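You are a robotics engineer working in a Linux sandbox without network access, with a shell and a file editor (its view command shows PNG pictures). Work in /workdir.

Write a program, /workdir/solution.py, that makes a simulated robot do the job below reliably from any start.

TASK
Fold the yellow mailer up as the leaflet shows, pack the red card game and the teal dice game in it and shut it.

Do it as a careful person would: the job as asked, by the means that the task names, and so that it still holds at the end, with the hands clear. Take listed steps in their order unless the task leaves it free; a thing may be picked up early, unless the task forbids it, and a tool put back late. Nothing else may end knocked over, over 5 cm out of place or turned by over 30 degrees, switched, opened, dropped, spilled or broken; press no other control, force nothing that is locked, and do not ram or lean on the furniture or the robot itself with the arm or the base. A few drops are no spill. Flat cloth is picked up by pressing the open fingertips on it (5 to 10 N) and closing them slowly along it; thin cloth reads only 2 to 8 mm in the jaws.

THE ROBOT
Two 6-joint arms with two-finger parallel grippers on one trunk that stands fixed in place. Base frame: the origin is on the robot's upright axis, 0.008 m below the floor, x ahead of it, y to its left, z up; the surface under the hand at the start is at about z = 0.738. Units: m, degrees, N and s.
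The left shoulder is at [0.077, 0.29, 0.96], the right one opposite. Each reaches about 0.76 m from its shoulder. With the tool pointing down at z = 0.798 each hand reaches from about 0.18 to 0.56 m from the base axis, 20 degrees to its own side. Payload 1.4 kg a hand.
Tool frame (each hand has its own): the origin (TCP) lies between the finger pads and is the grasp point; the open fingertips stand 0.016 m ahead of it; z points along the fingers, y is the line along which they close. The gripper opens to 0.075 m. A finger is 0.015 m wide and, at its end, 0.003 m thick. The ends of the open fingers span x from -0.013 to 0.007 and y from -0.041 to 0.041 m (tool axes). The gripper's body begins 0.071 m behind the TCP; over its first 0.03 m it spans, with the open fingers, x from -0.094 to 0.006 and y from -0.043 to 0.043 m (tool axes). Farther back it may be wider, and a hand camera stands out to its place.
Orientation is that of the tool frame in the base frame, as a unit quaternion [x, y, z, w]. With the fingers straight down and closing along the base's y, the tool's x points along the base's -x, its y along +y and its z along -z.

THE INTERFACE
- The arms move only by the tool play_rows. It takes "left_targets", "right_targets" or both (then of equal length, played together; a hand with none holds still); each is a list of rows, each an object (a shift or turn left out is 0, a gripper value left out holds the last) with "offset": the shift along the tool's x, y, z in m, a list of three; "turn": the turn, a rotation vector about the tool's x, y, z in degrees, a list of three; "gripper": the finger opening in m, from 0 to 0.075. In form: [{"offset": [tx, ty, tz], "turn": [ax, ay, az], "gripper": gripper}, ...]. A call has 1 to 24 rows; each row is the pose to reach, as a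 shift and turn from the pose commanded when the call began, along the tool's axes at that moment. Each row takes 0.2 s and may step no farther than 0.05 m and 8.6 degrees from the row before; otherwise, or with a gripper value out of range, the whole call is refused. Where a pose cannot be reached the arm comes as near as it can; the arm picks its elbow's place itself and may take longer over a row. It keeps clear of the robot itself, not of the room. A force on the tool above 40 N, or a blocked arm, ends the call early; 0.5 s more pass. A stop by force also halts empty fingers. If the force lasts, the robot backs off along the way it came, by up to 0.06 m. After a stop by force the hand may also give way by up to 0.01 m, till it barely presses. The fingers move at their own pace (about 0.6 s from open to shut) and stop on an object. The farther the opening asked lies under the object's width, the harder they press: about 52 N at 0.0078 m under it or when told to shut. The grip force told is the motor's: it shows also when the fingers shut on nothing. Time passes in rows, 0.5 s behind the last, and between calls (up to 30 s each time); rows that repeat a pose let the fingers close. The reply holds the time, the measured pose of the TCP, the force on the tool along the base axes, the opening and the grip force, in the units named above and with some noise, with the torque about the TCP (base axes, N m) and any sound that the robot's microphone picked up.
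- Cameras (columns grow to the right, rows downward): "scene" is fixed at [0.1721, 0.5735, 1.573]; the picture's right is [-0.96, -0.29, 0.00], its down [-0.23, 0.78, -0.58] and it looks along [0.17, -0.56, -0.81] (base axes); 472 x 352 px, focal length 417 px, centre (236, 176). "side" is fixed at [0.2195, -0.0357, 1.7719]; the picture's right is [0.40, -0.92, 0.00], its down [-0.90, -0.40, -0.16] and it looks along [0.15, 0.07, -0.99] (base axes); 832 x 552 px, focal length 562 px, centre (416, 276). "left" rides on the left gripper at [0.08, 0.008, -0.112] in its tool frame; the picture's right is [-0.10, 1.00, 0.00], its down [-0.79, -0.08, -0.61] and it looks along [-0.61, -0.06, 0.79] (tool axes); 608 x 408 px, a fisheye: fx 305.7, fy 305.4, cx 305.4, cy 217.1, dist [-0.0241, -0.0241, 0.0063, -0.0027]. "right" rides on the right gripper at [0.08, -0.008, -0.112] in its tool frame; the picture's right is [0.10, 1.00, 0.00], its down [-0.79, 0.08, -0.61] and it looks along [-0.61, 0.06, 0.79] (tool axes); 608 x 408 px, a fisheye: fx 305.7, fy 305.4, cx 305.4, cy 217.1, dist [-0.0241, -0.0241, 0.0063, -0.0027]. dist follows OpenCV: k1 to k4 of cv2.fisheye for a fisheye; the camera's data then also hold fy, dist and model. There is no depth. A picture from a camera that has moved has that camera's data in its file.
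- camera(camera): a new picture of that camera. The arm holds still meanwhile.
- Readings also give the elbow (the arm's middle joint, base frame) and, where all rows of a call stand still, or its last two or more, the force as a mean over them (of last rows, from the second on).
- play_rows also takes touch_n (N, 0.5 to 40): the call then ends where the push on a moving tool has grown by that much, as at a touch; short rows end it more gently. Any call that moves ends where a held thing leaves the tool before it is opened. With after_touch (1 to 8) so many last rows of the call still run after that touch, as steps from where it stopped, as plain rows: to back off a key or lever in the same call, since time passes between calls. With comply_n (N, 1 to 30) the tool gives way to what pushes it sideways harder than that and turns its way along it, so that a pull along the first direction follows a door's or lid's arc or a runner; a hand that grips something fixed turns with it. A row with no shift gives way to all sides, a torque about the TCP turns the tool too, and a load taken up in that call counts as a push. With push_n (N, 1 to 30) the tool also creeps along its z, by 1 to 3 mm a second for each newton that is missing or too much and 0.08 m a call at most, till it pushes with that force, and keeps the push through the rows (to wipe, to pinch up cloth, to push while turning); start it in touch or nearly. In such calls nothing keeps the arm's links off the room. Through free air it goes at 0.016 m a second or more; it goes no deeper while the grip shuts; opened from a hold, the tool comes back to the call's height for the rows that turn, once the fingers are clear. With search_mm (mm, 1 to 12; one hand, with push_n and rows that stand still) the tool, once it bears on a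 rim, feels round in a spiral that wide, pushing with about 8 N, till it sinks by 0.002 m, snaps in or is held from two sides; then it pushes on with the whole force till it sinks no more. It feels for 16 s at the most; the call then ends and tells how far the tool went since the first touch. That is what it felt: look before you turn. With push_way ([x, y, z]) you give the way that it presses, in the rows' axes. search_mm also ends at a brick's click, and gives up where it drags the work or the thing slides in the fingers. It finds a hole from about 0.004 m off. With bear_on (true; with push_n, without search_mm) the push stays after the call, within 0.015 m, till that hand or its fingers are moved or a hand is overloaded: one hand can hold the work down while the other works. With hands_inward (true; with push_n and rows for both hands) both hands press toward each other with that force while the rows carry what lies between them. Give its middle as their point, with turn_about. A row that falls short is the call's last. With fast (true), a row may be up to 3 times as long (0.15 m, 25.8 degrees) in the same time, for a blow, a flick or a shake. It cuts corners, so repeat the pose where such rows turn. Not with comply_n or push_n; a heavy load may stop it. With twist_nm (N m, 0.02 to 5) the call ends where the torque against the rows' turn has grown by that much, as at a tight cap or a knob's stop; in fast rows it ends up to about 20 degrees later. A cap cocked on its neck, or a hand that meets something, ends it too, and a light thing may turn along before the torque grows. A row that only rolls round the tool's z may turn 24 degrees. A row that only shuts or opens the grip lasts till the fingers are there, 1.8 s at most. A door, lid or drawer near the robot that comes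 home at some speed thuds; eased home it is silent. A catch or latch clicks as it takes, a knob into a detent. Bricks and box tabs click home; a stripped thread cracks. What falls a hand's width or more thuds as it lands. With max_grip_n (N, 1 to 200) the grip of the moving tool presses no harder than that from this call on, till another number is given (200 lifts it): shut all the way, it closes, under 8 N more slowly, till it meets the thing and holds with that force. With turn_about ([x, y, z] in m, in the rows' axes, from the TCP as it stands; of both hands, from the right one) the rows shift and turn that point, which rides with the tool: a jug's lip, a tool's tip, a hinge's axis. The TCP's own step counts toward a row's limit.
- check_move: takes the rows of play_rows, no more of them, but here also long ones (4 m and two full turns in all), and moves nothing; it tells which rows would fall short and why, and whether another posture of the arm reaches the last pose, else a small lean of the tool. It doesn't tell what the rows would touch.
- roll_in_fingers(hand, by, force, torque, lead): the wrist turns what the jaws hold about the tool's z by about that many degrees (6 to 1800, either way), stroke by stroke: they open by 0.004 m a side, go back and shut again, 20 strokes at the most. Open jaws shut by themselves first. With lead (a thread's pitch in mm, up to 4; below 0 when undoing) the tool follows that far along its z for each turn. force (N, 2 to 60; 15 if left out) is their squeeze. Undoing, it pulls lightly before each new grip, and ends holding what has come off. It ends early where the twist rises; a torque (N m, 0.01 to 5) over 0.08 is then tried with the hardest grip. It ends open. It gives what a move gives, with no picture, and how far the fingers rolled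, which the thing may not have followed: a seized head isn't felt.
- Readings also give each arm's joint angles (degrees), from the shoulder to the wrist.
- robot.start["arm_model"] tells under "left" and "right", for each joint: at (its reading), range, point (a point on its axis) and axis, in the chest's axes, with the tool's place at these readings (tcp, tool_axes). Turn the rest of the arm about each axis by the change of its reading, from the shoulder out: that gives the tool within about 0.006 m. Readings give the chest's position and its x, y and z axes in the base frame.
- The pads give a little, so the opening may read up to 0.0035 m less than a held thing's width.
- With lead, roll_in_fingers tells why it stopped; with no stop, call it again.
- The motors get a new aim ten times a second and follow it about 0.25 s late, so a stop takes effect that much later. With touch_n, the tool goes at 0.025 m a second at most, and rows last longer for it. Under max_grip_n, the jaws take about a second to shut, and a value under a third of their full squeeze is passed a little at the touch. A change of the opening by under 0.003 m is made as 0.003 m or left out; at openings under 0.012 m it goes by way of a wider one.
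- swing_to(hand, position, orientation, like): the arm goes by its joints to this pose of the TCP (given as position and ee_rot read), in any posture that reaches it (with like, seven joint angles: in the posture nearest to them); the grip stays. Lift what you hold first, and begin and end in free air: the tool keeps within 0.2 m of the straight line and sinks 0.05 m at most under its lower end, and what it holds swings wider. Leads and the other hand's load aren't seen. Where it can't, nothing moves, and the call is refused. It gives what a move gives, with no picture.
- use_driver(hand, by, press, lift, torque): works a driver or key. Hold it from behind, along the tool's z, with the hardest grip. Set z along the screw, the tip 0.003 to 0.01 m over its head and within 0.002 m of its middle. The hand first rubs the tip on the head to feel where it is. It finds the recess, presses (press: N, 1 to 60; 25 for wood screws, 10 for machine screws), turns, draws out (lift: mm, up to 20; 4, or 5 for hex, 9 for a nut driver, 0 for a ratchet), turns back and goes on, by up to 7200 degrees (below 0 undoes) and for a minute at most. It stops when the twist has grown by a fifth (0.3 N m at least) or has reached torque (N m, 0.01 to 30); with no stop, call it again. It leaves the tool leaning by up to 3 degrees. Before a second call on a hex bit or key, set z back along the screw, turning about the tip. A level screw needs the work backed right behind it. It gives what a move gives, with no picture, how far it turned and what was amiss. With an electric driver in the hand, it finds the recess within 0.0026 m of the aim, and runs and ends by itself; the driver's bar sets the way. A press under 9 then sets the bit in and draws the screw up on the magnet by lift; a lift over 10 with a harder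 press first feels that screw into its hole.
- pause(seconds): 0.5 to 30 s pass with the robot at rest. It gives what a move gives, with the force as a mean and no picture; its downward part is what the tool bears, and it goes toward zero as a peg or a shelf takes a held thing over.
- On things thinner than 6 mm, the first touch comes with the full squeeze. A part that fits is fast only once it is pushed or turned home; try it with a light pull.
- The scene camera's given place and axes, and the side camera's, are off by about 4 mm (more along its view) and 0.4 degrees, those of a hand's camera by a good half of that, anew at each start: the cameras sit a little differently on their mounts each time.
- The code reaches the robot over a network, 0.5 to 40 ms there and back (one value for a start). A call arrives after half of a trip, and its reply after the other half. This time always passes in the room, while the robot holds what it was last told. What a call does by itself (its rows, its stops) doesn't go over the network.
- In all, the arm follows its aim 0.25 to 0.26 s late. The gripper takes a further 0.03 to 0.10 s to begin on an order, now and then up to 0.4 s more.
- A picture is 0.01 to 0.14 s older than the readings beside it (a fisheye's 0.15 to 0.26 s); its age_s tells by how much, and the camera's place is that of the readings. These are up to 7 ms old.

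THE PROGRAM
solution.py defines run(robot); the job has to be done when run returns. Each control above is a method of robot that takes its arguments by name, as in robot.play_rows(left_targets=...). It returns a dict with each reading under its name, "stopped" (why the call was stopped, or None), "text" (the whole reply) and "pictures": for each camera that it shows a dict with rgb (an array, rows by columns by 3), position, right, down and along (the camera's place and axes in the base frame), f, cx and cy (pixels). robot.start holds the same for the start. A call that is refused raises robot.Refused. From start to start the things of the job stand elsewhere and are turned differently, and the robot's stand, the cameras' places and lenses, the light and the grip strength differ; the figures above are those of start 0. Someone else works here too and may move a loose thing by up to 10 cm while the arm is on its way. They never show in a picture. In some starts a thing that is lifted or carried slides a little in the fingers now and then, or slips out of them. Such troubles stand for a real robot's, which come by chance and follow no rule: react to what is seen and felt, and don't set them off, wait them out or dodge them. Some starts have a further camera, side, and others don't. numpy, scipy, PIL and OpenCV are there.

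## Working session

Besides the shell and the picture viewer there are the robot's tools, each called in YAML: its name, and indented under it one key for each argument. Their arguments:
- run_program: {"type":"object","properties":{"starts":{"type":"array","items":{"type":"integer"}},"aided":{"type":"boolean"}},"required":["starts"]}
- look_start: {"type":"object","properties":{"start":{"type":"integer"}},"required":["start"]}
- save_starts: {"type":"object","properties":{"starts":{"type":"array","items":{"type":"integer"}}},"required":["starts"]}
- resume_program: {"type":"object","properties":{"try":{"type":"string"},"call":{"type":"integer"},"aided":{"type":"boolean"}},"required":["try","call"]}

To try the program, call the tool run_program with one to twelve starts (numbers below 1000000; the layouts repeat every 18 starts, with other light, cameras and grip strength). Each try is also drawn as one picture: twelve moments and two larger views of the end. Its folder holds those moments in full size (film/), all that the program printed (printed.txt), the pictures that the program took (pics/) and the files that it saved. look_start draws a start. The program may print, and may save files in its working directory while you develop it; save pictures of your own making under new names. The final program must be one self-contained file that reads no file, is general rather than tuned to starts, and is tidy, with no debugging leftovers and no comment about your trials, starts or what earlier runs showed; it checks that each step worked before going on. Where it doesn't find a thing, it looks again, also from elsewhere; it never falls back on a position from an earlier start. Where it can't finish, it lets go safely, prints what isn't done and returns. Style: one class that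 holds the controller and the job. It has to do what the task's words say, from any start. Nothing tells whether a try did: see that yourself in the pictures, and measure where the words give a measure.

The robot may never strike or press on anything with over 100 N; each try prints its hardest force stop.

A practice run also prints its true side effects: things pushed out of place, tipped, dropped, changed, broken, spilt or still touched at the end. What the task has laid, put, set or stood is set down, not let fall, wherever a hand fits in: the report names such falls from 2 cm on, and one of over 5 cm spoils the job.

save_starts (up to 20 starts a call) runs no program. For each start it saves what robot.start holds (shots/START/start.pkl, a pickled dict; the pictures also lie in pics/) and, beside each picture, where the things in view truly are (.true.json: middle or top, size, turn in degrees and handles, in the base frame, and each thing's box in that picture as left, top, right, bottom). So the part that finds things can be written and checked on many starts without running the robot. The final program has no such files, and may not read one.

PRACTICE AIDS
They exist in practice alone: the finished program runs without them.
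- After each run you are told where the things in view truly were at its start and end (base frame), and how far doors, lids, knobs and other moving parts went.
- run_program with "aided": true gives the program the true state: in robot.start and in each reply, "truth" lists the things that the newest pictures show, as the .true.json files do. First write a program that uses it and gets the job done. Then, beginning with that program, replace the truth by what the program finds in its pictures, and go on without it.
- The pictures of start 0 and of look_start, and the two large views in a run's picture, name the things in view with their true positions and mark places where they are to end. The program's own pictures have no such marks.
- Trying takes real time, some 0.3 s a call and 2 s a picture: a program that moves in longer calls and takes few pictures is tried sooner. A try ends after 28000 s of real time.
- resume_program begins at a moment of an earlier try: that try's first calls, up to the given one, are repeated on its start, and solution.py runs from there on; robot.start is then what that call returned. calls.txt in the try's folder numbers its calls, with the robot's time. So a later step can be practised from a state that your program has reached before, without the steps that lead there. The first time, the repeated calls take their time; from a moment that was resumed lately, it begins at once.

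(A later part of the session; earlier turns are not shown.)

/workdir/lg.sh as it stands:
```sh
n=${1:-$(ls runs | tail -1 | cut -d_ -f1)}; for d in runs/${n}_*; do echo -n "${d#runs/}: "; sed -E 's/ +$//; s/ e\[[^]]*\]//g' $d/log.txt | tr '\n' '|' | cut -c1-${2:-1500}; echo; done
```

run_program:
  starts: [18,29,30,31,33,34,35]
  aided: true

```text
start 18: the program ran to its end; ended at 937 s after 590 calls; force stops 0; side effects: none; picture: runs/077_start18/film.png
truly, at the start (base frame, m): yellow mailer middle [0.271, -0.002, 0.725], turned -89.0 degrees; red card game middle [0.365, 0.346, 0.734], turned 164.0 degrees; yellow mailer inside top [0.275, -0.002, 0.726], turned -89.0 degrees; teal dice game middle [0.354, -0.275, 0.735], turned -86.0 degrees; yellow mailer left back ear middle [0.361, 0.118, 0.725], turned to 0.0 degrees (shut 90.0, open 0.0); yellow mailer left inner wall middle [0.267, 0.186, 0.725], turned to 0.0 degrees (shut 90.0, open 0.0); yellow mailer left wall top middle [0.268, 0.153, 0.725], turned to 0.0 degrees (shut 90.0, open 0.0); yellow mailer left outer wall middle [0.268, 0.121, 0.725], turned to 0.0 degrees (shut 90.0, open 0.0); yellow mailer right outer wall middle [0.273, -0.125, 0.725], turned to 0.0 degrees (shut 90.0, open 0.0); yellow mailer right back ear middle [0.365, -0.119, 0.725], turned to 0.0 degrees (shut 90.0, open 0.0); yellow mailer right wall top middle [0.274, -0.158, 0.725], turned to 0.0 degrees (shut 90.0, open 0.0); yellow mailer right inner wall middle [0.274, -0.191, 0.725], turned to 0.0 degrees (shut 90.0, open 0.0); yellow mailer left lid wing middle [0.456, 0.105, 0.725], turned to 0.0 degrees (shut 90.0, open 0.0); yellow mailer back wall middle [0.364, -0.001, 0.725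], turned to -0.0 degrees (shut 90.0, open 0.0); yellow mailer right front ear middle [0.181, -0.123, 0.725], turned to -0.0 degrees (shut 90.0, open 0.0); yellow mailer right lid wing middle [0.46, -0.103, 0.725], turned to 0.0 degrees (shut 90.0, open 0.0)
truly, at the end (base frame, m): yellow mailer middle [0.376, 0.018, 0.725], turned -91.0 degrees; red card game middle [0.387, 0.048, 0.737], turned 178.0 degrees; yellow mailer inside top [0.38, 0.017, 0.726], turned -91.0 degrees; teal dice game middle [0.383, -0.015, 0.738], turned 180.0 degrees; yellow mailer left wall top middle [0.378, 0.108, 0.784], turned to 80.9 degrees (shut 90.0, open 0.0); yellow mailer right wall top middle [0.374, -0.073, 0.784], turned to 84.1 degrees (shut 90.0, open 0.0); yellow mailer left front ear middle [0.342, 0.108, 0.753], turned to 89.6 degrees (shut 90.0, open 0.0); yellow mailer left lid wing middle [0.378, 0.099, 0.76], turned to 92.5 degrees (shut 90.0, open 0.0); yellow mailer left inner wall middle [0.378, 0.104, 0.756], turned to 98.3 degrees (shut 90.0, open 0.0); yellow mailer left outer wall middle [0.378, 0.111, 0.755], turned to 89.6 degrees (shut 90.0, open 0.0); yellow mailer right lid wing middle [0.374, -0.065, 0.76], turned to 89.5 degrees (shut 90.0, open 0.0); yellow mailer right outer wall middle [0.374, -0.076, 0.755], turned to 89.6 degrees (shut 90.0, open 0.0); yellow mailer right inner wall middle [0.374, -0.069, 0.756], turned to 95.2 degrees (shut 90.0, open 0.0); yellow mailer right back ear middle [0.409, -0.073, 0.753], turned to 89.6 degrees (shut 90.0, open 0.0); yellow mailer right front ear middle [0.338, -0.072, 0.753], turned to 89.6 degrees (shut 90.0, open 0.0); yellow mailer lid middle [0.377, 0.018, 0.782], turned to 91.5 degrees (shut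 90.0, open 0.0)
truly, parts that move: yellow mailer left back ear turns from 90 (shut) to 0 (open) degrees: 0 at the start, -78.1 to 171.6 on the way, 89.6 at the end; yellow mailer left inner wall turns from 90 (shut) to 0 (open) degrees: 0 at the start, -0.1 to 101.3 on the way, 98.3 at the end; yellow mailer left wall top turns from 90 (shut) to 0 (open) degrees: 0 at the start, -1.9 to 98.3 on the way, 80.9 at the end; yellow mailer left outer wall turns from 90 (shut) to 0 (open) degrees: 0 at the start, -0.2 to 90.5 on the way, 89.6 at the end; yellow mailer right outer wall turns from 90 (shut) to 0 (open) degrees: 0 at the start, -1.3 to 90.4 on the way, 89.6 at the end; yellow mailer right back ear turns from 90 (shut) to 0 (open) degrees: 0 at the start, -78.1 to 164.5 on the way, 89.6 at the end; yellow mailer right wall top turns from 90 (shut) to 0 (open) degrees: 0 at the start, -0.2 to 98 on the way, 84.1 at the end; yellow mailer right inner wall turns from 90 (shut) to 0 (open) degrees: 0 at the start, 0 to 109.4 on the way, 95.2 at the end

start 29: the program ran to its end; ended at 1002 s after 648 calls; force stops 1, the hardest at 40 N; side effects: none; picture: runs/077_start29/film.png
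truly, at the start (base frame, m): yellow mailer middle [0.329, 0.039, 0.729], turned -86.0 degrees; red card game middle [0.442, 0.376, 0.739], turned -137.0 degrees; yellow mailer inside top [0.333, 0.04, 0.731], turned -86.0 degrees; teal dice game middle [0.388, -0.253, 0.74], turned -73.0 degrees; yellow mailer right wall top middle [0.34, -0.116, 0.729], turned to 0.0 degrees (shut 90.0, open 0.0); yellow mailer right outer wall middle [0.337, -0.083, 0.729], turned to 0.0 degrees (shut 90.0, open 0.0); yellow mailer right inner wall middle [0.342, -0.148, 0.729], turned to 0.0 degrees (shut 90.0, open 0.0); yellow mailer right front ear middle [0.245, -0.085, 0.729], turned to -0.0 degrees (shut 90.0, open 0.0); yellow mailer right back ear middle [0.429, -0.073, 0.729], turned to 0.0 degrees (shut 90.0, open 0.0); yellow mailer front wall middle [0.236, 0.033, 0.729], turned to 0.0 degrees (shut 90.0, open 0.0); yellow mailer left outer wall middle [0.321, 0.162, 0.729], turned to 0.0 degrees (shut 90.0, open 0.0); yellow mailer left wall top middle [0.319, 0.195, 0.729], turned to 0.0 degrees (shut 90.0, open 0.0); yellow mailer left front ear middle [0.229, 0.151, 0.729], turned to -0.0 degrees (shut 90.0, open 0.0); yellow mailer left inner wall middle [0.316, 0.227, 0.729], turned to 0.0 degrees (shut 90.0, open 0.0); yellow mailer back wall middle [0.423, 0.046, 0.729], turned to -0.0 degrees (shut 90.0, open 0.0); yellow mailer left back ear middle [0.413, 0.164, 0.729], turned to 0.0 degrees (shut 90.0, open 0.0)
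truly, at the end (base frame, m): yellow mailer middle [0.374, 0.019, 0.729], turned -88.0 degrees; red card game middle [0.376, 0.049, 0.742], turned -179.0 degrees; yellow mailer inside top [0.378, 0.019, 0.731], turned -88.0 degrees; teal dice game middle [0.377, -0.016, 0.743], turned 2.0 degrees; yellow mailer left wall top middle [0.371, 0.109, 0.789], turned to 79.5 degrees (shut 90.0, open 0.0); yellow mailer right wall top middle [0.376, -0.071, 0.789], turned to 81.4 degrees (shut 90.0, open 0.0); yellow mailer left front ear middle [0.335, 0.108, 0.758], turned to 89.6 degrees (shut 90.0, open 0.0); yellow mailer left lid wing middle [0.371, 0.101, 0.764], turned to 89.0 degrees (shut 90.0, open 0.0); yellow mailer left inner wall middle [0.371, 0.105, 0.76], turned to 99.7 degrees (shut 90.0, open 0.0); yellow mailer left outer wall middle [0.371, 0.112, 0.759], turned to 89.6 degrees (shut 90.0, open 0.0); yellow mailer right lid wing middle [0.376, -0.063, 0.764], turned to 89.2 degrees (shut 90.0, open 0.0); yellow mailer right outer wall middle [0.376, -0.075, 0.759], turned to 89.6 degrees (shut 90.0, open 0.0); yellow mailer right inner wall middle [0.376, -0.067, 0.76], turned to 97.8 degrees (shut 90.0, open 0.0); yellow mailer right front ear middle [0.34, -0.072, 0.758], turned to 89.6 degrees (shut 90.0, open 0.0); yellow mailer lid middle [0.374, 0.019, 0.786], turned to 91.2 degrees (shut 90.0, open 0.0); yellow mailer left back ear middle [0.406, 0.11, 0.757], turned to 89.6 degrees (shut 90.0, open 0.0)
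truly, parts that move: yellow mailer right wall top turns from 90 (shut) to 0 (open) degrees: 0 at the start, -1.5 to 96.8 on the way, 81.4 at the end; yellow mailer right outer wall turns from 90 (shut) to 0 (open) degrees: 0 at the start, -0.1 to 90.4 on the way, 89.6 at the end; yellow mailer right inner wall turns from 90 (shut) to 0 (open) degrees: 0 at the start, 0 to 107.7 on the way, 97.8 at the end; yellow mailer right front ear turns from 90 (shut) to 0 (open) degrees: -0 at the start, -47.6 to 171.7 on the way, 89.6 at the end; yellow mailer right back ear turns from 90 (shut) to 0 (open) degrees: 0 at the start, -78.8 to 166.1 on the way, 89.6 at the end; yellow mailer front wall turns from 90 (shut) to 0 (open) degrees: 0 at the start, 0 to 151.8 on the way, 89.3 at the end; yellow mailer left outer wall turns from 90 (shut) to 0 (open) degrees: 0 at the start, -0.3 to 90.4 on the way, 89.6 at the end; yellow mailer left wall top turns from 90 (shut) to 0 (open) degrees: 0 at the start, -1 to 91.4 on the way, 79.5 at the end

start 30: the program ran to its end; ended at 1080 s after 700 calls; force stops 1, the hardest at 40 N; side effects: none; picture: runs/077_start30/film.png
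truly, at the start (base frame, m): yellow mailer middle [0.468, -0.151, 0.727], turned -98.0 degrees; red card game middle [0.521, 0.215, 0.736], turned 42.0 degrees; yellow mailer inside top [0.472, -0.152, 0.728], turned -98.0 degrees; teal dice game middle [0.527, -0.385, 0.737], turned -106.0 degrees; yellow mailer right inner wall middle [0.442, -0.338, 0.727], turned to 0.0 degrees (shut 90.0, open 0.0); yellow mailer right front ear middle [0.36, -0.256, 0.727], turned to -0.0 degrees (shut 90.0, open 0.0); yellow mailer right wall top middle [0.446, -0.306, 0.727], turned to 0.0 degrees (shut 90.0, open 0.0); yellow mailer right outer wall middle [0.451, -0.273, 0.727], turned to 0.0 degrees (shut 90.0, open 0.0)
truly, at the end (base frame, m): yellow mailer middle [0.402, 0.001, 0.727], turned -89.0 degrees; red card game middle [0.405, 0.033, 0.739], turned 1.0 degrees; yellow mailer inside top [0.406, 0.001, 0.728], turned -89.0 degrees; teal dice game middle [0.411, -0.03, 0.74], turned -179.0 degrees; yellow mailer right wall top middle [0.403, -0.089, 0.786], turned to 85.6 degrees (shut 90.0, open 0.0); yellow mailer left wall top middle [0.4, 0.091, 0.786], turned to 81.7 degrees (shut 90.0, open 0.0); yellow mailer right lid wing middle [0.403, -0.08, 0.761], turned to 91.6 degrees (shut 90.0, open 0.0); yellow mailer right outer wall middle [0.403, -0.092, 0.756], turned to 89.5 degrees (shut 90.0, open 0.0); yellow mailer left front ear middle [0.365, 0.091, 0.755], turned to 89.6 degrees (shut 90.0, open 0.0); yellow mailer right inner wall middle [0.403, -0.085, 0.757], turned to 93.7 degrees (shut 90.0, open 0.0); yellow mailer right front ear middle [0.367, -0.089, 0.755], turned to 89.6 degrees (shut 90.0, open 0.0); yellow mailer left lid wing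 middle [0.401, 0.083, 0.761], turned to 89.8 degrees (shut 90.0, open 0.0); yellow mailer right back ear middle [0.438, -0.088, 0.755], turned to 89.6 degrees (shut 90.0, open 0.0); yellow mailer left outer wall middle [0.4, 0.095, 0.756], turned to 89.6 degrees (shut 90.0, open 0.0); yellow mailer left inner wall middle [0.4, 0.088, 0.758], turned to 97.5 degrees (shut 90.0, open 0.0); yellow mailer lid middle [0.403, 0.001, 0.783], turned to 91.5 degrees (shut 90.0, open 0.0)
truly, parts that move: yellow mailer right inner wall turns from 90 (shut) to 0 (open) degrees: 0 at the start, -0.2 to 110 on the way, 93.7 at the end; yellow mailer right front ear turns from 90 (shut) to 0 (open) degrees: -0 at the start, -69 to 168.8 on the way, 89.6 at the end; yellow mailer right wall top turns from 90 (shut) to 0 (open) degrees: 0 at the start, -0.1 to 98.3 on the way, 85.6 at the end; yellow mailer right outer wall turns from 90 (shut) to 0 (open) degrees: 0 at the start, -0.1 to 90.4 on the way, 89.5 at the end; yellow mailer left inner wall turns from 90 (shut) to 0 (open) degrees: 0 at the start, 0 to 109.3 on the way, 97.5 at the end; yellow mailer left front ear turns from 90 (shut) to 0 (open) degrees: -0 at the start, -69 to 165.3 on the way, 89.6 at the end; yellow mailer left wall top turns from 90 (shut) to 0 (open) degrees: 0 at the start, -2 to 98.4 on the way, 81.7 at the end; yellow mailer left outer wall turns from 90 (shut) to 0 (open) degrees: 0 at the start, -0.1 to 90.4 on the way, 89.6 at the end

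start 31: the program ran to its end; ended at 1039 s after 664 calls; force stops 0; side effects: none; picture: runs/077_start31/film.png
truly, at the start (base frame, m): yellow mailer middle [0.353, -0.056, 0.728], turned -84.0 degrees; red card game middle [0.413, 0.214, 0.738], turned -54.0 degrees; yellow mailer inside top [0.357, -0.056, 0.73], turned -84.0 degrees; teal dice game middle [0.428, -0.361, 0.739], turned -91.0 degrees; yellow mailer right inner wall middle [0.371, -0.243, 0.728], turned to 0.0 degrees (shut 90.0, open 0.0); yellow mailer left inner wall middle [0.334, 0.131, 0.728], turned to 0.0 degrees (shut 90.0, open 0.0); yellow mailer right front ear middle [0.273, -0.183, 0.728], turned to -0.0 degrees (shut 90.0, open 0.0); yellow mailer right wall top middle [0.368, -0.211, 0.728], turned to 0.0 degrees (shut 90.0, open 0.0); yellow mailer left wall top middle [0.337, 0.099, 0.728], turned to 0.0 degrees (shut 90.0, open 0.0); yellow mailer right outer wall middle [0.365, -0.178, 0.728], turned to 0.0 degrees (shut 90.0, open 0.0)
truly, at the end (base frame, m): yellow mailer middle [0.391, -0.007, 0.728], turned -94.0 degrees; red card game middle [0.403, 0.024, 0.741], turned -5.0 degrees; yellow mailer inside top [0.395, -0.007, 0.73], turned -94.0 degrees; teal dice game middle [0.397, -0.04, 0.742], turned 176.0 degrees; yellow mailer right wall top middle [0.384, -0.097, 0.788], turned to 80.3 degrees (shut 90.0, open 0.0); yellow mailer left wall top middle [0.398, 0.083, 0.788], turned to 81.9 degrees (shut 90.0, open 0.0); yellow mailer right lid wing middle [0.384, -0.089, 0.763], turned to 89.0 degrees (shut 90.0, open 0.0); yellow mailer right outer wall middle [0.383, -0.1, 0.758], turned to 89.6 degrees (shut 90.0, open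 0.0); yellow mailer right inner wall middle [0.384, -0.093, 0.76], turned to 98.9 degrees (shut 90.0, open 0.0); yellow mailer right back ear middle [0.419, -0.099, 0.756], turned to 89.6 degrees (shut 90.0, open 0.0); yellow mailer left front ear middle [0.362, 0.086, 0.757], turned to 89.6 degrees (shut 90.0, open 0.0); yellow mailer right front ear middle [0.348, -0.094, 0.757], turned to 89.6 degrees (shut 90.0, open 0.0); yellow mailer left lid wing middle [0.397, 0.075, 0.763], turned to 89.3 degrees (shut 90.0, open 0.0); yellow mailer left outer wall middle [0.398, 0.086, 0.758], turned to 89.6 degrees (shut 90.0, open 0.0); yellow mailer left inner wall middle [0.397, 0.079, 0.759], turned to 97.4 degrees (shut 90.0, open 0.0); yellow mailer lid middle [0.392, -0.007, 0.785], turned to 91.5 degrees (shut 90.0, open 0.0)
truly, parts that move: yellow mailer right inner wall turns from 90 (shut) to 0 (open) degrees: 0 at the start, -0.1 to 107.6 on the way, 98.9 at the end; yellow mailer left inner wall turns from 90 (shut) to 0 (open) degrees: 0 at the start, 0 to 107.3 on the way, 97.4 at the end; yellow mailer right front ear turns from 90 (shut) to 0 (open) degrees: -0 at the start, -17.9 to 167.2 on the way, 89.6 at the end; yellow mailer right wall top turns from 90 (shut) to 0 (open) degrees: 0 at the start, -2 to 85.9 on the way, 80.3 at the end; yellow mailer left wall top turns from 90 (shut) to 0 (open) degrees: 0 at the start, -1 to 93.1 on the way, 81.9 at the end; yellow mailer right outer wall turns from 90 (shut) to 0 (open) degrees: 0 at the start, -0.1 to 90.4 on the way, 89.6 at the end; yellow mailer left back ear turns from 90 (shut) to 0 (open) degrees: 0 at the start, -78.3 to 169.2 on the way, 89.6 at the end; yellow mailer left outer wall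 turns from 90 (shut) to 0 (open) degrees: 0 at the start, -0.7 to 90.5 on the way, 89.6 at the end

start 33: the program ran to its end; ended at 630 s after 420 calls; force stops 0; side effects: none; picture: runs/077_start33/film.png
truly, at the start (base frame, m): yellow mailer middle [0.302, -0.163, 0.731], turned -89.0 degrees; red card game middle [0.454, 0.216, 0.741], turned -172.0 degrees; yellow mailer inside top [0.306, -0.163, 0.733], turned -89.0 degrees; teal dice game middle [0.364, -0.436, 0.742], turned 93.0 degrees; yellow mailer right outer wall middle [0.303, -0.286, 0.731], turned to 0.0 degrees (shut 90.0, open 0.0); yellow mailer right wall top middle [0.303, -0.319, 0.731], turned to 0.0 degrees (shut 90.0, open 0.0); yellow mailer right inner wall middle [0.304, -0.351, 0.731], turned to 0.0 degrees (shut 90.0, open 0.0); yellow mailer right back ear middle [0.395, -0.281, 0.731], turned to 0.0 degrees (shut 90.0, open 0.0); yellow mailer right front ear middle [0.211, -0.283, 0.731], turned to 0.0 degrees (shut 90.0, open 0.0); yellow mailer back wall middle [0.396, -0.162, 0.731], turned to -0.0 degrees (shut 90.0, open 0.0); yellow mailer front wall middle [0.209, -0.164, 0.731], turned to 0.0 degrees (shut 90.0, open 0.0); yellow mailer right lid wing middle [0.49, -0.265, 0.731], turned to 0.0 degrees (shut 90.0, open 0.0); yellow mailer lid middle [0.487, -0.162, 0.731], turned to -0.0 degrees (shut 90.0, open 0.0); yellow mailer left outer wall middle [0.301, -0.04, 0.731], turned to 0.0 degrees (shut 90.0, open 0.0); yellow mailer left back ear middle [0.393, -0.044, 0.731], turned to 0.0 degrees (shut 90.0, open 0.0); yellow mailer left front ear middle [0.209, -0.046, 0.731], turned to -0.0 degrees (shut 90.0, open 0.0)
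truly, at the end (base frame, m): yellow mailer middle [0.398, -0.068, 0.731], turned -96.0 degrees; red card game middle [0.454, 0.216, 0.741], turned -172.0 degrees; yellow mailer inside top [0.402, -0.068, 0.733], turned -96.0 degrees; teal dice game middle [0.364, -0.436, 0.742], turned 93.0 degrees; yellow mailer right lid wing middle [0.49, -0.181, 0.845], turned to 11.8 degrees (shut 90.0, open 0.0); yellow mailer left inner wall middle [0.408, 0.036, 0.798], turned to 66.9 degrees (shut 90.0, open 0.0); yellow mailer right front ear middle [0.318, -0.179, 0.759], turned to -0.6 degrees (shut 90.0, open 0.0); yellow mailer left wall top middle [0.41, 0.061, 0.781], turned to 33.6 degrees (shut 90.0, open 0.0); yellow mailer left lid wing middle [0.514, 0.025, 0.842], turned to 0.0 degrees (shut 90.0, open 0.0); yellow mailer lid middle [0.503, -0.078, 0.841], turned to -30.3 degrees (shut 90.0, open 0.0); yellow mailer front wall middle [0.33, -0.061, 0.76], turned to 82.0 degrees (shut 90.0, open 0.0); yellow mailer right outer wall middle [0.386, -0.19, 0.731], turned to 0.2 degrees (shut 90.0, open 0.0); yellow mailer left front ear middle [0.367, 0.028, 0.763], turned to 84.6 degrees (shut 90.0, open 0.0); yellow mailer left outer wall middle [0.409, 0.043, 0.755], turned to 52.0 degrees (shut 90.0, open 0.0); yellow mailer right wall top middle [0.383, -0.223, 0.731], turned to -1.3 degrees (shut 90.0, open 0.0); yellow mailer right inner wall middle [0.38, -0.254, 0.74], turned to 17.6 degrees (shut 90.0, open 0.0)
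truly, parts that move: yellow mailer right outer wall turns from 90 (shut) to 0 (open) degrees: 0 at the start, -0.1 to 0.3 on the way, 0.2 at the end; yellow mailer right wall top turns from 90 (shut) to 0 (open) degrees: 0 at the start, -1.6 to 0.4 on the way, -1.3 at the end; yellow mailer right inner wall turns from 90 (shut) to 0 (open) degrees: 0 at the start, -0.3 to 46.6 on the way, 17.6 at the end; yellow mailer right back ear turns from 90 (shut) to 0 (open) degrees: 0 at the start, -78.1 to 0.1 on the way, -39.6 at the end; yellow mailer right front ear turns from 90 (shut) to 0 (open) degrees: 0 at the start, -10.7 to 0 on the way, -0.6 at the end; yellow mailer back wall turns from 90 (shut) to 0 (open) degrees: -0 at the start, -0 to 159.8 on the way, 85 at the end; yellow mailer front wall turns from 90 (shut) to 0 (open) degrees: 0 at the start, 0 to 139.9 on the way, 82 at the end; yellow mailer right lid wing turns from 90 (shut) to 0 (open) degrees: 0 at the start, 0 to 55.1 on the way, 11.8 at the end

start 34: the program ran to its end; ended at 1016 s after 651 calls; force stops 0; side effects: none; picture: runs/077_start34/film.png
truly, at the start (base frame, m): yellow mailer middle [0.316, -0.016, 0.733], turned -90.0 degrees; red card game middle [0.379, 0.344, 0.743], turned 86.0 degrees; yellow mailer inside top [0.32, -0.016, 0.735], turned -90.0 degrees; teal dice game middle [0.451, -0.341, 0.744], turned -76.0 degrees; yellow mailer left wall top middle [0.315, 0.14, 0.733], turned to 0.0 degrees (shut 90.0, open 0.0); yellow mailer left inner wall middle [0.315, 0.172, 0.733], turned to 0.0 degrees (shut 90.0, open 0.0); yellow mailer left outer wall middle [0.315, 0.107, 0.733], turned to 0.0 degrees (shut 90.0, open 0.0); yellow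 mailer left front ear middle [0.223, 0.102, 0.733], turned to -0.0 degrees (shut 90.0, open 0.0); yellow mailer right outer wall middle [0.317, -0.139, 0.733], turned to 0.0 degrees (shut 90.0, open 0.0); yellow mailer right wall top middle [0.317, -0.172, 0.733], turned to 0.0 degrees (shut 90.0, open 0.0); yellow mailer left back ear middle [0.408, 0.103, 0.733], turned to 0.0 degrees (shut 90.0, open 0.0); yellow mailer right inner wall middle [0.317, -0.204, 0.733], turned to 0.0 degrees (shut 90.0, open 0.0); yellow mailer right front ear middle [0.225, -0.135, 0.733], turned to -0.0 degrees (shut 90.0, open 0.0); yellow mailer right back ear middle [0.409, -0.134, 0.733], turned to 0.0 degrees (shut 90.0, open 0.0); yellow mailer front wall middle [0.223, -0.017, 0.733], turned to 0.0 degrees (shut 90.0, open 0.0); yellow mailer back wall middle [0.41, -0.015, 0.733], turned to -0.0 degrees (shut 90.0, open 0.0)
truly, at the end (base frame, m): yellow mailer middle [0.395, 0.001, 0.733], turned -92.0 degrees; red card game middle [0.4, 0.032, 0.746], turned -3.0 degrees; yellow mailer inside top [0.399, 0.001, 0.735], turned -92.0 degrees; teal dice game middle [0.401, -0.03, 0.747], turned -2.0 degrees; yellow mailer right wall top middle [0.391, -0.089, 0.793], turned to 82.5 degrees (shut 90.0, open 0.0); yellow mailer left wall top middle [0.398, 0.091, 0.793], turned to 79.3 degrees (shut 90.0, open 0.0); yellow mailer right lid wing middle [0.391, -0.081, 0.768], turned to 89.2 degrees (shut 90.0, open 0.0); yellow mailer right outer wall middle [0.391, -0.092, 0.763], turned to 89.6 degrees (shut 90.0, open 0.0); yellow mailer right inner wall middle [0.392, -0.085, 0.764], turned to 96.8 degrees (shut 90.0, open 0.0); yellow mailer left front ear middle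 [0.363, 0.093, 0.762], turned to 89.6 degrees (shut 90.0, open 0.0); yellow mailer right back ear middle [0.426, -0.09, 0.761], turned to 89.6 degrees (shut 90.0, open 0.0); yellow mailer right front ear middle [0.356, -0.087, 0.762], turned to 89.6 degrees (shut 90.0, open 0.0); yellow mailer left lid wing middle [0.398, 0.082, 0.768], turned to 92.3 degrees (shut 90.0, open 0.0); yellow mailer left inner wall middle [0.398, 0.088, 0.764], turned to 99.9 degrees (shut 90.0, open 0.0); yellow mailer left outer wall middle [0.399, 0.095, 0.763], turned to 89.6 degrees (shut 90.0, open 0.0); yellow mailer lid middle [0.396, 0.001, 0.79], turned to 91.1 degrees (shut 90.0, open 0.0)
truly, parts that move: yellow mailer left wall top turns from 90 (shut) to 0 (open) degrees: 0 at the start, -1.1 to 92.5 on the way, 79.3 at the end; yellow mailer left inner wall turns from 90 (shut) to 0 (open) degrees: 0 at the start, 0 to 110.1 on the way, 99.9 at the end; yellow mailer left outer wall turns from 90 (shut) to 0 (open) degrees: 0 at the start, -1.1 to 90.5 on the way, 89.6 at the end; yellow mailer left front ear turns from 90 (shut) to 0 (open) degrees: -0 at the start, -28.3 to 165.7 on the way, 89.6 at the end; yellow mailer right outer wall turns from 90 (shut) to 0 (open) degrees: 0 at the start, 0 to 90.4 on the way, 89.6 at the end; yellow mailer right wall top turns from 90 (shut) to 0 (open) degrees: 0 at the start, -1.1 to 97.5 on the way, 82.5 at the end; yellow mailer left back ear turns from 90 (shut) to 0 (open) degrees: 0 at the start, -77.8 to 168.7 on the way, 89.6 at the end; yellow mailer right inner wall turns from 90 (shut) to 0 (open) degrees: 0 at the start, -0.2 to 109.9 on the way, 96.8 at the end

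start 35: the program ran to its end; ended at 990 s after 635 calls; force stops 1, the hardest at 40 N; side effects: none; picture: runs/077_start35/film.png
truly, at the start (base frame, m): yellow mailer middle [0.345, -0.143, 0.733], turned -96.0 degrees; red card game middle [0.391, 0.204, 0.743], turned -30.0 degrees; yellow mailer inside top [0.349, -0.143, 0.735], turned -96.0 degrees; teal dice game middle [0.336, -0.41, 0.744], turned -85.0 degrees; yellow mailer left front ear middle [0.265, -0.015, 0.733], turned to -0.0 degrees (shut 90.0, open 0.0); yellow mailer right outer wall middle [0.333, -0.265, 0.733], turned to 0.0 degrees (shut 90.0, open 0.0); yellow mailer right wall top middle [0.329, -0.298, 0.733], turned to 0.0 degrees (shut 90.0, open 0.0); yellow mailer left wall top middle [0.361, 0.012, 0.733], turned to 0.0 degrees (shut 90.0, open 0.0); yellow mailer left outer wall middle [0.357, -0.02, 0.733], turned to 0.0 degrees (shut 90.0, open 0.0); yellow mailer right front ear middle [0.241, -0.251, 0.733], turned to -0.0 degrees (shut 90.0, open 0.0); yellow mailer left inner wall middle [0.364, 0.045, 0.733], turned to 0.0 degrees (shut 90.0, open 0.0); yellow mailer right inner wall middle [0.326, -0.33, 0.733], turned to 0.0 degrees (shut 90.0, open 0.0); yellow mailer right back ear middle [0.425, -0.27, 0.733], turned to 0.0 degrees (shut 90.0, open 0.0); yellow mailer front wall middle [0.252, -0.133, 0.733], turned to 0.0 degrees (shut 90.0, open 0.0); yellow mailer back wall middle [0.438, -0.152, 0.733], turned to -0.0 degrees (shut 90.0, open 0.0); yellow mailer left back ear middle [0.449, -0.034, 0.733], turned to 0.0 degrees (shut 90.0, open 0.0)
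truly, at the end (base frame, m): yellow mailer middle [0.388, -0.012, 0.733], turned -89.0 degrees; red card game middle [0.396, 0.02, 0.746], turned 0.0 degrees; teal dice game middle [0.395, -0.043, 0.747], turned 2.0 degrees; yellow mailer right wall top middle [0.389, -0.102, 0.793], turned to 81.2 degrees (shut 90.0, open 0.0); yellow mailer left wall top middle [0.386, 0.078, 0.793], turned to 82.8 degrees (shut 90.0, open 0.0); yellow mailer right lid wing middle [0.389, -0.094, 0.768], turned to 91.0 degrees (shut 90.0, open 0.0); yellow mailer right outer wall middle [0.389, -0.106, 0.763], turned to 89.6 degrees (shut 90.0, open 0.0); yellow mailer right inner wall middle [0.389, -0.099, 0.764], turned to 98.0 degrees (shut 90.0, open 0.0); yellow mailer right front ear middle [0.354, -0.103, 0.762], turned to 89.6 degrees (shut 90.0, open 0.0); yellow mailer left front ear middle [0.351, 0.077, 0.762], turned to 89.6 degrees (shut 90.0, open 0.0); yellow mailer left lid wing middle [0.387, 0.07, 0.768], turned to 89.0 degrees (shut 90.0, open 0.0); yellow mailer left outer wall middle [0.386, 0.081, 0.763], turned to 89.6 degrees (shut 90.0, open 0.0); yellow mailer left inner wall middle [0.387, 0.074, 0.764], turned to 96.4 degrees (shut 90.0, open 0.0); yellow mailer lid middle [0.389, -0.012, 0.79], turned to 91.5 degrees (shut 90.0, open 0.0); yellow mailer left back ear middle [0.422, 0.078, 0.761], turned to 89.6 degrees (shut 90.0, open 0.0); yellow mailer front wall middle [0.324, -0.013, 0.763], turned to 89.3 degrees (shut 90.0, open 0.0)
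truly, parts that move: yellow mailer left front ear turns from 90 (shut) to 0 (open) degrees: -0 at the start, -70.8 to 165.1 on the way, 89.6 at the end; yellow mailer right outer wall turns from 90 (shut) to 0 (open) degrees: 0 at the start, -0.1 to 90.5 on the way, 89.6 at the end; yellow mailer right wall top turns from 90 (shut) to 0 (open) degrees: 0 at the start, -1.2 to 98.2 on the way, 81.2 at the end; yellow mailer left wall top turns from 90 (shut) to 0 (open) degrees: 0 at the start, -1 to 98.1 on the way, 82.8 at the end; yellow mailer left outer wall turns from 90 (shut) to 0 (open) degrees: 0 at the start, -0.1 to 90.5 on the way, 89.6 at the end; yellow mailer right front ear turns from 90 (shut) to 0 (open) degrees: -0 at the start, -70.8 to 165.2 on the way, 89.6 at the end; yellow mailer left inner wall turns from 90 (shut) to 0 (open) degrees: 0 at the start, 0 to 106.1 on the way, 96.4 at the end; yellow mailer right inner wall turns from 90 (shut) to 0 (open) degrees: 0 at the start, -0.3 to 106.4 on the way, 98 at the end
```

```bash
cd /workdir && ./lg.sh 077 1100 | sed -E 's/END t.*//; s/[0-9]+ heard //g; s/STOP [0-9]+ . left the\|//g'; python tr.py 077_start33 0 0
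```

```text
077_start18: fit 1.1 14 [277.9 -2.9 721. 0.9] 1|38 at[278 -3 1]d[0 0 0]|56 Lw=16|81 back=35|95 at[389 17 -1]d[-3 -3 -2]|114 front=17|152 front=87|187 back=88|206 Li=17|224 Ri=28/21!|266 Rbe=85|295 Rfe=85|click, click|331 Ro=90|364 Lbe=89|388 Lfe=86|click, click|428 Lo=90|453 at[391 15 -1]d[0 1 0]|{'red'} [-26 -294 12]m2.8 [13 29 14]m2.7|483 at[392 15 -1]d[1 0 0]|{'red', 'teal'} [12 29 14]m2.8 [9 -36 15]m2.2|513 Lw=92 at[384 19 0]d[-8 4 0]|538 Rw=87|553 tuck=61|590 lid=87|

077_start29: fit 1.1 14 [337.9 38.7 726.1 3.4] 3|38 at[338 38 3]d[0 0 0]|56 Lw=16|80 back=36|94 at[400 46 2]d[8 1 -2]|112 front=18 at[394 48 3]d[-6 1 1]|145 front=89 Lfe=-2/-22!|180 back=89|198 Li=17|216 Ri=24/18! at[398 41 2]d[1 -6 0]|257 Rbe=85|289 Rfe=90|click, click|324 Ro=90|342 at[395 7 4]d[10 7 4]|375 Lbe=88|399 Lfe=86|STOP 423 r force|click, click|436 Lo=90|461 at[396 7 4]d[0 3 0]|{'red'} [-19 -265 12]m0.8 [5 28 14]m0.9|489 at[396 5 4]d[0 -3 0]|{'red', 'teal'} [4 29 14]m1.1 [4 -37 15]m2.5|519 Lw=90|544 Rw=87|560 tuck=61|  FAIL lid90 603 a move ended early ['shut_lid', 'steer', 'go', 'go', 'play', 'play', 'play', 'play', 'play', 'play', 'play', 'play', 'play', 'play', 'play', 'play', 'play', 'play']|622 lid=35 tuck=72 ag0.88x4 at[383 18 1]d[-7 15 -2]|648 lid=86/91!|

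077_start30: fit 1.1 13 [462.8 -150.1 727.6 -8. ] 4|46 at[464 -149 -8]d[1 1 0]|63 at[420 -88 -6]d[9 -13 1]|78 at[415 -80 -6]d[3 -5 0]|92 at[415 -79 -6]d[3 -4 0]|110 Rw=16|134 back=35|149 at[416 -80 -6]d[5 -5 1]|168 front=16|183 at[416 -77 -6]d[4 -2 0]|218 front=93 Lfe=-2/-37! Rfe=-38|251 back=88|269 Li=17|287 Ri=25|327 Lbe=87|359 Lfe=83|click, click|395 Lo=90|413 at[428 -7 -6]d[17 -7 -6]|432 at[406 0 2]d[-6 0 2]|466 Rbe=87|490 Rfe=88|STOP 513 l force|click, click|534 Ro=90|563 at[408 2 2]d[0 2 0]|{'red'} [102 -390 12]m0.7 [6 28 14]m1.1|593 at[408 1 2]d[0 -1 0]|{'red', 'teal'} [6 30 14]m1.0 [11 -36 15]m2.3|623 Lw=89 ag0.73x2 at[403 5 2]d[-5 4 0]|648 Rw=90 ag0.72x2 at[396 2 2]d[-6 -2 0]|666 tuck=62 ag0.72x2|700 lid=91|

077_start31: fit 1.3 14 [348. -51.9 727.4 6.2] 4|38 at[350 -52 6]d[2 0 0]|56 Rw=16|80 back=35|94 at[388 -65 -2]d[-7 5 4]|113 front=6|131 front=21|158 front=84 Lfe=-6 Rfe=-6|191 back=88|209 Li=18|227 Ri=23/18!|241 at[387 -73 -5]d[2 7 2]|255 at[387 -76 -6]d[2 4 1]|294 Lbe=88|323 Lfe=85|click, click|357 Lo=90|373 at[400 -17 -6]d[15 -17 -6]|392 at[395 -7 -4]d[10 -7 -4]|425 Rbe=88|449 Rfe=85|493 Ro=90|click, click|524 at[396 -4 -4]d[0 1 0]|{'red'} [58 -353 12]m0.8 [10 36 14]m2.2|554 at[396 -6 -4]d[0 -2 0]|{'teal', 'red'} [9 37 14]m1.8 [8 -29 15]m1.4|584 Lw=89 at[389 -3 -4]d[-7 3 1]|609 Rw=86|626 tuck=62|664 lid=95|

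077_start33: fit 1.3 14 [294.8 -170.2 730.7 -0.3] 2|38 at[296 -169 0]d[1 1 0]|56 Rw=8|74 Rw=22|97 back=35 Rw=28|111 at[377 -94 -5]d[-15 -19 1]|126 at[390 -81 -6]d[-2 -6 1]|144 front=9|170 front=82 Lfe=-1 Rfe=-1|203 back=87|221 Li=19|239 Ri=22|278 Lbe=87|306 Lfe=83|355 Lo=52 Lt=50/41! Li=59/67! ag0.92x4|  FAIL Lo90 371 a side wall would not roll over ['roll_wall']|387 Lo=52 Lt=51/35! Li=52/67! ag0.91x4|  FAIL Lo90 404 a side wall would not roll over ['roll_wall']|420 Lo=52 Lt=51/34! Li=51/67! ag0.91x4|EXC SystemError('halt Lo90') ['experiment:1561', 'raise_sides:1421', 'fold:1385', 'insist:1528', 'insist:1375', 'attempt:582', 'act:1523']|

077_start34: fit 1.1 14 [305.8 -13. 733.4 0.8] 3|38 at[306 -13 1]d[0 0 0]|56 Rw=17|80 back=35|97 at[384 -2 0]d[-8 -2 0]|115 front=10|150 front=87|184 back=88|205 Li=19|225 Ri=23/17!|265 Lbe=87|295 Lfe=83|click, click|341 Lo=90|375 Rbe=89|398 Rfe=86|click, click|441 Ro=90|  FAIL red 459 a game is not in the fingers ['pack']|472 at[389 -1 -1]d[0 0 0]|set() [60 -340 12]m0.8 [-31 352 11]m1.9|512 at[390 0 -1]d[0 1 0]|{'red'} [60 -341 12]m0.8 [5 33 14]m2.0|544 at[390 -2 -1]d[1 -1 0]|{'teal', 'red'} [5 35 14]m2.2 [8 -29 15]m1.3|574 Lw=95 at[385 3 -1]d[-6 4 0]|599 Rw=87|617 tuck=62|651 lid=93|

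077_start35: fit 1.0 14 [339.3 -135. 732.7 -5.1] 3|38 at[341 -135 -5]d[2 0 0]|57 Rw=17|81 back=36|95 at[386 -93 -7]d[-6 -8 0]|113 front=14|147 front=93 Lfe=-2/-39! Rfe=-39|182 back=89|200 Li=18|218 Ri=24/17!|257 Lbe=88|287 Lfe=84|click, click|321 Lo=90|340 at[405 -15 -8]d[20 -15 -8]|361 at[401 -11 -7]d[16 -11 -7]|380 at[383 -3 0]d[-2 -3 0]|414 Rbe=89|438 Rfe=84|STOP 461 l force|click, click|474 Ro=90|499 at[385 -2 1]d[0 1 0]|{'red'} [-53 -402 12]m3.0 [11 35 14]m2.8|530 at[385 -3 0]d[0 -2 0]|{'teal', 'red'} [11 38 14]m3.0 [8 -27 15]m1.0|560 Lw=90|585 Rw=89|603 tuck=63 ag0.75x2|635 lid=92|

{'cal': 30, 'Rw17': 38, "Rw17'": 56, 'back33': 74, 'room97': 97, 'front17': 126, 'room144': 144, 'front88': 144, 'back86': 170, 'Li18': 203, 'Ri18': 221, 'room239': 239, 'Lbe87': 239, 'Lfe87': 278, 'Lo90': 306, "Lo90'": 355, "Lo90''": 387, "Lo90'''": 420}
```

```bash
cd /workdir && python tr.py 077_start33 150 166 0 | grep -v "^15[0-1]" | cut -c1-110 | tail -12; python tr.py 077_start33 318 384 -1 | cut -c1-130 | grep -v " r "
```

```text
154 l -118 28 30 45 11 89 e -6 0 -3 F 7 0 1 g0 front=28
155 l -117 28 33 45 10 89 e -7 0 -3 F 7 0 2 g0 front=32
156 l -114 28 37 45 10 89 e -7 0 -1 F 7 0 2 g0 front=36
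157 l -94 17 53 48 13 91 e 9 -11 13 F 7 0 2 g0 front=62
158 l -64 18 65 49 15 92 e 18 -10 15 F 6 0 1 g0 front=92
159 l -47 21 60 47 13 91 e 7 -7 8 F 3 0 -2 g0 front=110
160 l -37 21 55 47 12 92 e 3 -7 8 F 2 0 -3 g0 front=122
161 l -36 29 38 44 12 89 e -4 1 -4 F 4 0 -6 g0 front=136 Lfe=-2 Rfe=-2
162 l -45 29 28 44 8 88 e -19 1 -8 F 5 0 -11 g0 front=140 Lfe=-9 Rfe=-9
164 l -86 28 48 44 12 90 e -1 0 -2 F 0 0 0 g0 front=82 Lfe=-1 Rfe=-1
165 l -97 29 85 44 12 90 e -2 1 -4 F 0 0 0 g0
166 r 36 33 48 42 11 90 e -2 -1 0 F 0 0 0 g0
Lo90 [391.  -76.7 730.7  -6.5]
318 l -4 110 78 42 17 0 e 0 0 -4 F 0 -1 0 g30 M=396 -69 731 -6 0
319 l -3 102 79 40 18 0 e 1 0 -2 F 0 -1 0 g30 Li=34 Lo=78
320 l -4 100 80 40 18 0 e 0 -1 -2 F 0 -1 0 g30 Lo=80 Lfe=87
321 l -4 81 79 32 23 0 e 0 -3 0 F 0 -4 -3 g30 Lt=11 Li=43 Lo=90 Lfe=90 Lbe=90
322 l -4 76 74 23 25 0 e 0 -1 0 F 0 -4 -5 g30 Lt=29 Li=51
323 l -4 70 68 17 26 0 e 0 -3 1 F 0 -2 -6 g30 Lt=53 Lfe=92
324 l -6 65 58 13 25 1 e -2 -6 -3 F 0 -1 -6 g31 Lt=71 Li=53 Lo=86 Lfe=89
325 l -6 69 49 7 25 1 e -2 -3 -2 F 0 1 -6 g31 Lt=76 Li=69 Lo=88 lid=-30
326 l -7 72 38 4 25 0 e -3 1 -6 F 0 2 -5 g31 Li=84
327 l -9 74 27 1 25 0 e -5 5 -5 F 0 2 -3 g31 Li=93
328 l -8 73 22 0 25 0 e -4 4 -3 F 0 2 -1 g31 Lt=74
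329 l -6 63 26 2 25 0 e 1 -12 7 F 0 0 0 g31 Li=84 Lt=70
330 l -7 82 25 0 24 0 e 1 -3 6 F 0 0 0 g9 Li=111 Lo=90 front=84
331 l -7 82 25 0 24 0 e 1 -3 6 F 0 0 0 g9
332 l -10 82 9 1 23 0 e -3 -3 3 F 0 8 -13 g10 Li=109
333 l -10 81 9 1 24 0 e -3 -4 -1 F 0 0 0 g9
334 l -10 76 15 1 24 0 e -3 -6 -4 F 0 0 0 g16 Li=108 Lt=67
335 l -10 82 15 0 24 0 e -2 -3 -4 F 0 0 0 g9 Li=112
336 l -10 80 16 0 24 0 e -2 -4 -3 F 0 0 0 g11
337 l -11 82 9 1 23 0 e -4 -2 3 F 0 8 -13 g12 Lt=69
338 l -11 80 9 1 23 0 e -3 -4 -1 F 0 0 0 g11 Li=110
339 l -10 75 13 1 23 0 e -3 -7 -6 F 0 0 0 g16 Li=108 Lt=66
340 l -11 82 12 1 23 0 e -3 -4 -7 F 0 0 0 g8 Li=113 Lt=67
341 l -11 81 12 1 23 0 e -3 -4 -7 F 0 0 0 g10
342 l -12 82 10 1 23 0 e -4 -3 4 F 0 8 -13 g10
343 l -11 81 9 1 23 0 e -4 -4 -1 F 0 0 0 g10
344 l -11 76 15 1 23 0 e -4 -7 -4 F 0 0 0 g16 Li=108 Lt=65
345 l -11 68 16 1 23 0 e -3 -7 -3 F 0 0 0 g30 Li=102 Lt=63
346 l -38 134 113 15 20 0 e 2 -1 -1 F 0 0 0 g30 Lt=41 Li=67 Lfe=85 Lo=52 Lbe=85
348 l -122 127 218 27 18 58 e -1 1 -1 F 0 0 0 g75 tuck=0 Ri=18
352 l -57 173 218 31 6 79 e -2 -1 1 F 0 0 0 g75
360 l -2 105 135 55 15 0 e 1 0 0 F 0 0 0 g55
361 l -3 106 67 55 15 0 e 0 0 -1 F 0 0 0 g55
362 l -2 92 85 57 15 1 e 1 -7 7 F 0 -1 1 g55
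363 l -2 79 89 55 15 0 e 1 -2 -2 F 0 -1 0 g55 Lo=66
364 l -1 68 91 55 15 0 e 2 -1 -3 F 0 -1 0 g55 Lo=80 Lfe=88 back=86 Lbe=88 front=81
365 l -9 58 61 13 24 1 e -6 -13 3 F 0 0 -7 g32 Lt=10 Li=103 Lo=91 Lfe=119 Lbe=101 front=88
366 l -9 59 61 11 24 1 e -6 -13 7 F 0 1 -7 g32 Lt=13
367 l -8 60 61 10 25 1 e -5 -12 7 F 0 1 -7 g32 Lbe=98
368 l -8 60 60 10 25 1 e -5 -12 7 F 0 1 -8 g32 Lfe=117 Lbe=92
369 l -9 61 61 10 25 1 e -5 -11 8 F 0 1 -10 g32 Lbe=90
370 l -9 62 61 10 24 1 e -5 -10 8 F 0 2 -11 g32 Lt=15 Lfe=115
371 l -9 62 61 10 25 1 e -5 -10 8 F 0 2 -11 g31 Lo=89
372 l -11 62 58 10 24 1 e -2 0 -3 F 0 0 0 g32 Lt=38 Li=83 Lfe=89 front=82
373 l -11 62 58 10 24 1 e -2 0 -3 F 0 0 0 g32
374 l -36 72 122 10 25 1 e 1 -1 -2 F 0 0 0 g31 Li=67 Lfe=85 Lt=35 Lo=52 Lbe=85
380 l -120 125 221 28 19 58 e 0 0 0 F 0 0 0 g75
384 l -55 174 220 32 7 79 e -1 1 -1 F 0 0 0 g75
```

```bash
cd /workdir && cat tr.py; for s in 18 29 30 31 34 35; do python tr.py 077_start$s 100 230 0 | awk '/^front88/{f=1} /^back86/{f=0} f' | grep -E "F -?[0-9]+ 0 -[3-9] |F -?[0-9]+ 0 -1[0-9] " | sed -E 's/ [LR][a-z]+=-?[0-9]+//g; s/ g0//' | tr '\n' '|'; echo; done
```

```text
"""tr.py run first last [finger]: where/target per call from the trace (no new run needed)"""
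from core import *
import sys
run=sys.argv[1]; a,b=map(int,sys.argv[2:4]); fing=float(sys.argv[4]) if len(sys.argv)>4 else 0
M=pickle.load(open(f'runs/{run}/marks.pkl','rb'))
if a==b==0: print({k:v[0] for k,v in M.items()}); sys.exit()
k=max((v[0],i,k) for i,(k,v) in enumerate(M.items()) if v[0]<a)[2]; d=pickle.loads(zlib.decompress(base64.b64decode(M[k][1]))); F=mailer_frame(d['state']); print(k,d['state'][:4]); prev={}
I=lambda x:' '.join('%d'%round(v) for v in x)
for t in pickle.load(open(f'runs/{run}/trace.pkl','rb')):
    if a<=t['n']<=b and (len(sys.argv)<6 or t['h']==int(sys.argv[5])):
        h=t['h']; g=t.get('gap',50); give=t['rows'][-1]-t['q']-t['head']*JOINT_LAG
        w=waypoint_of(h,F,true_tool(h,t['q']-FLEX*give,d['error'][h]),g,fing); x=waypoint_of(h,F,true_tool(h,t['aim'],d['error'][h]),g,fing)
        A={k:v for k,v in t.get('truth',{}).items() if abs(np.max(np.abs(v-prev.get(k,v if k!='M' and not prev else 999))))>1.5}; prev={**t.get('truth',{}),**prev,**A}
        print(t['n'],HAND[h][0],I(w[:6]),'e',I((w-x)[:3]),'F',I(t['force']),'g%.0f'%g,*[f"{short(k)}={I(np.atleast_1d(v))}" for k,v in A.items()])
```

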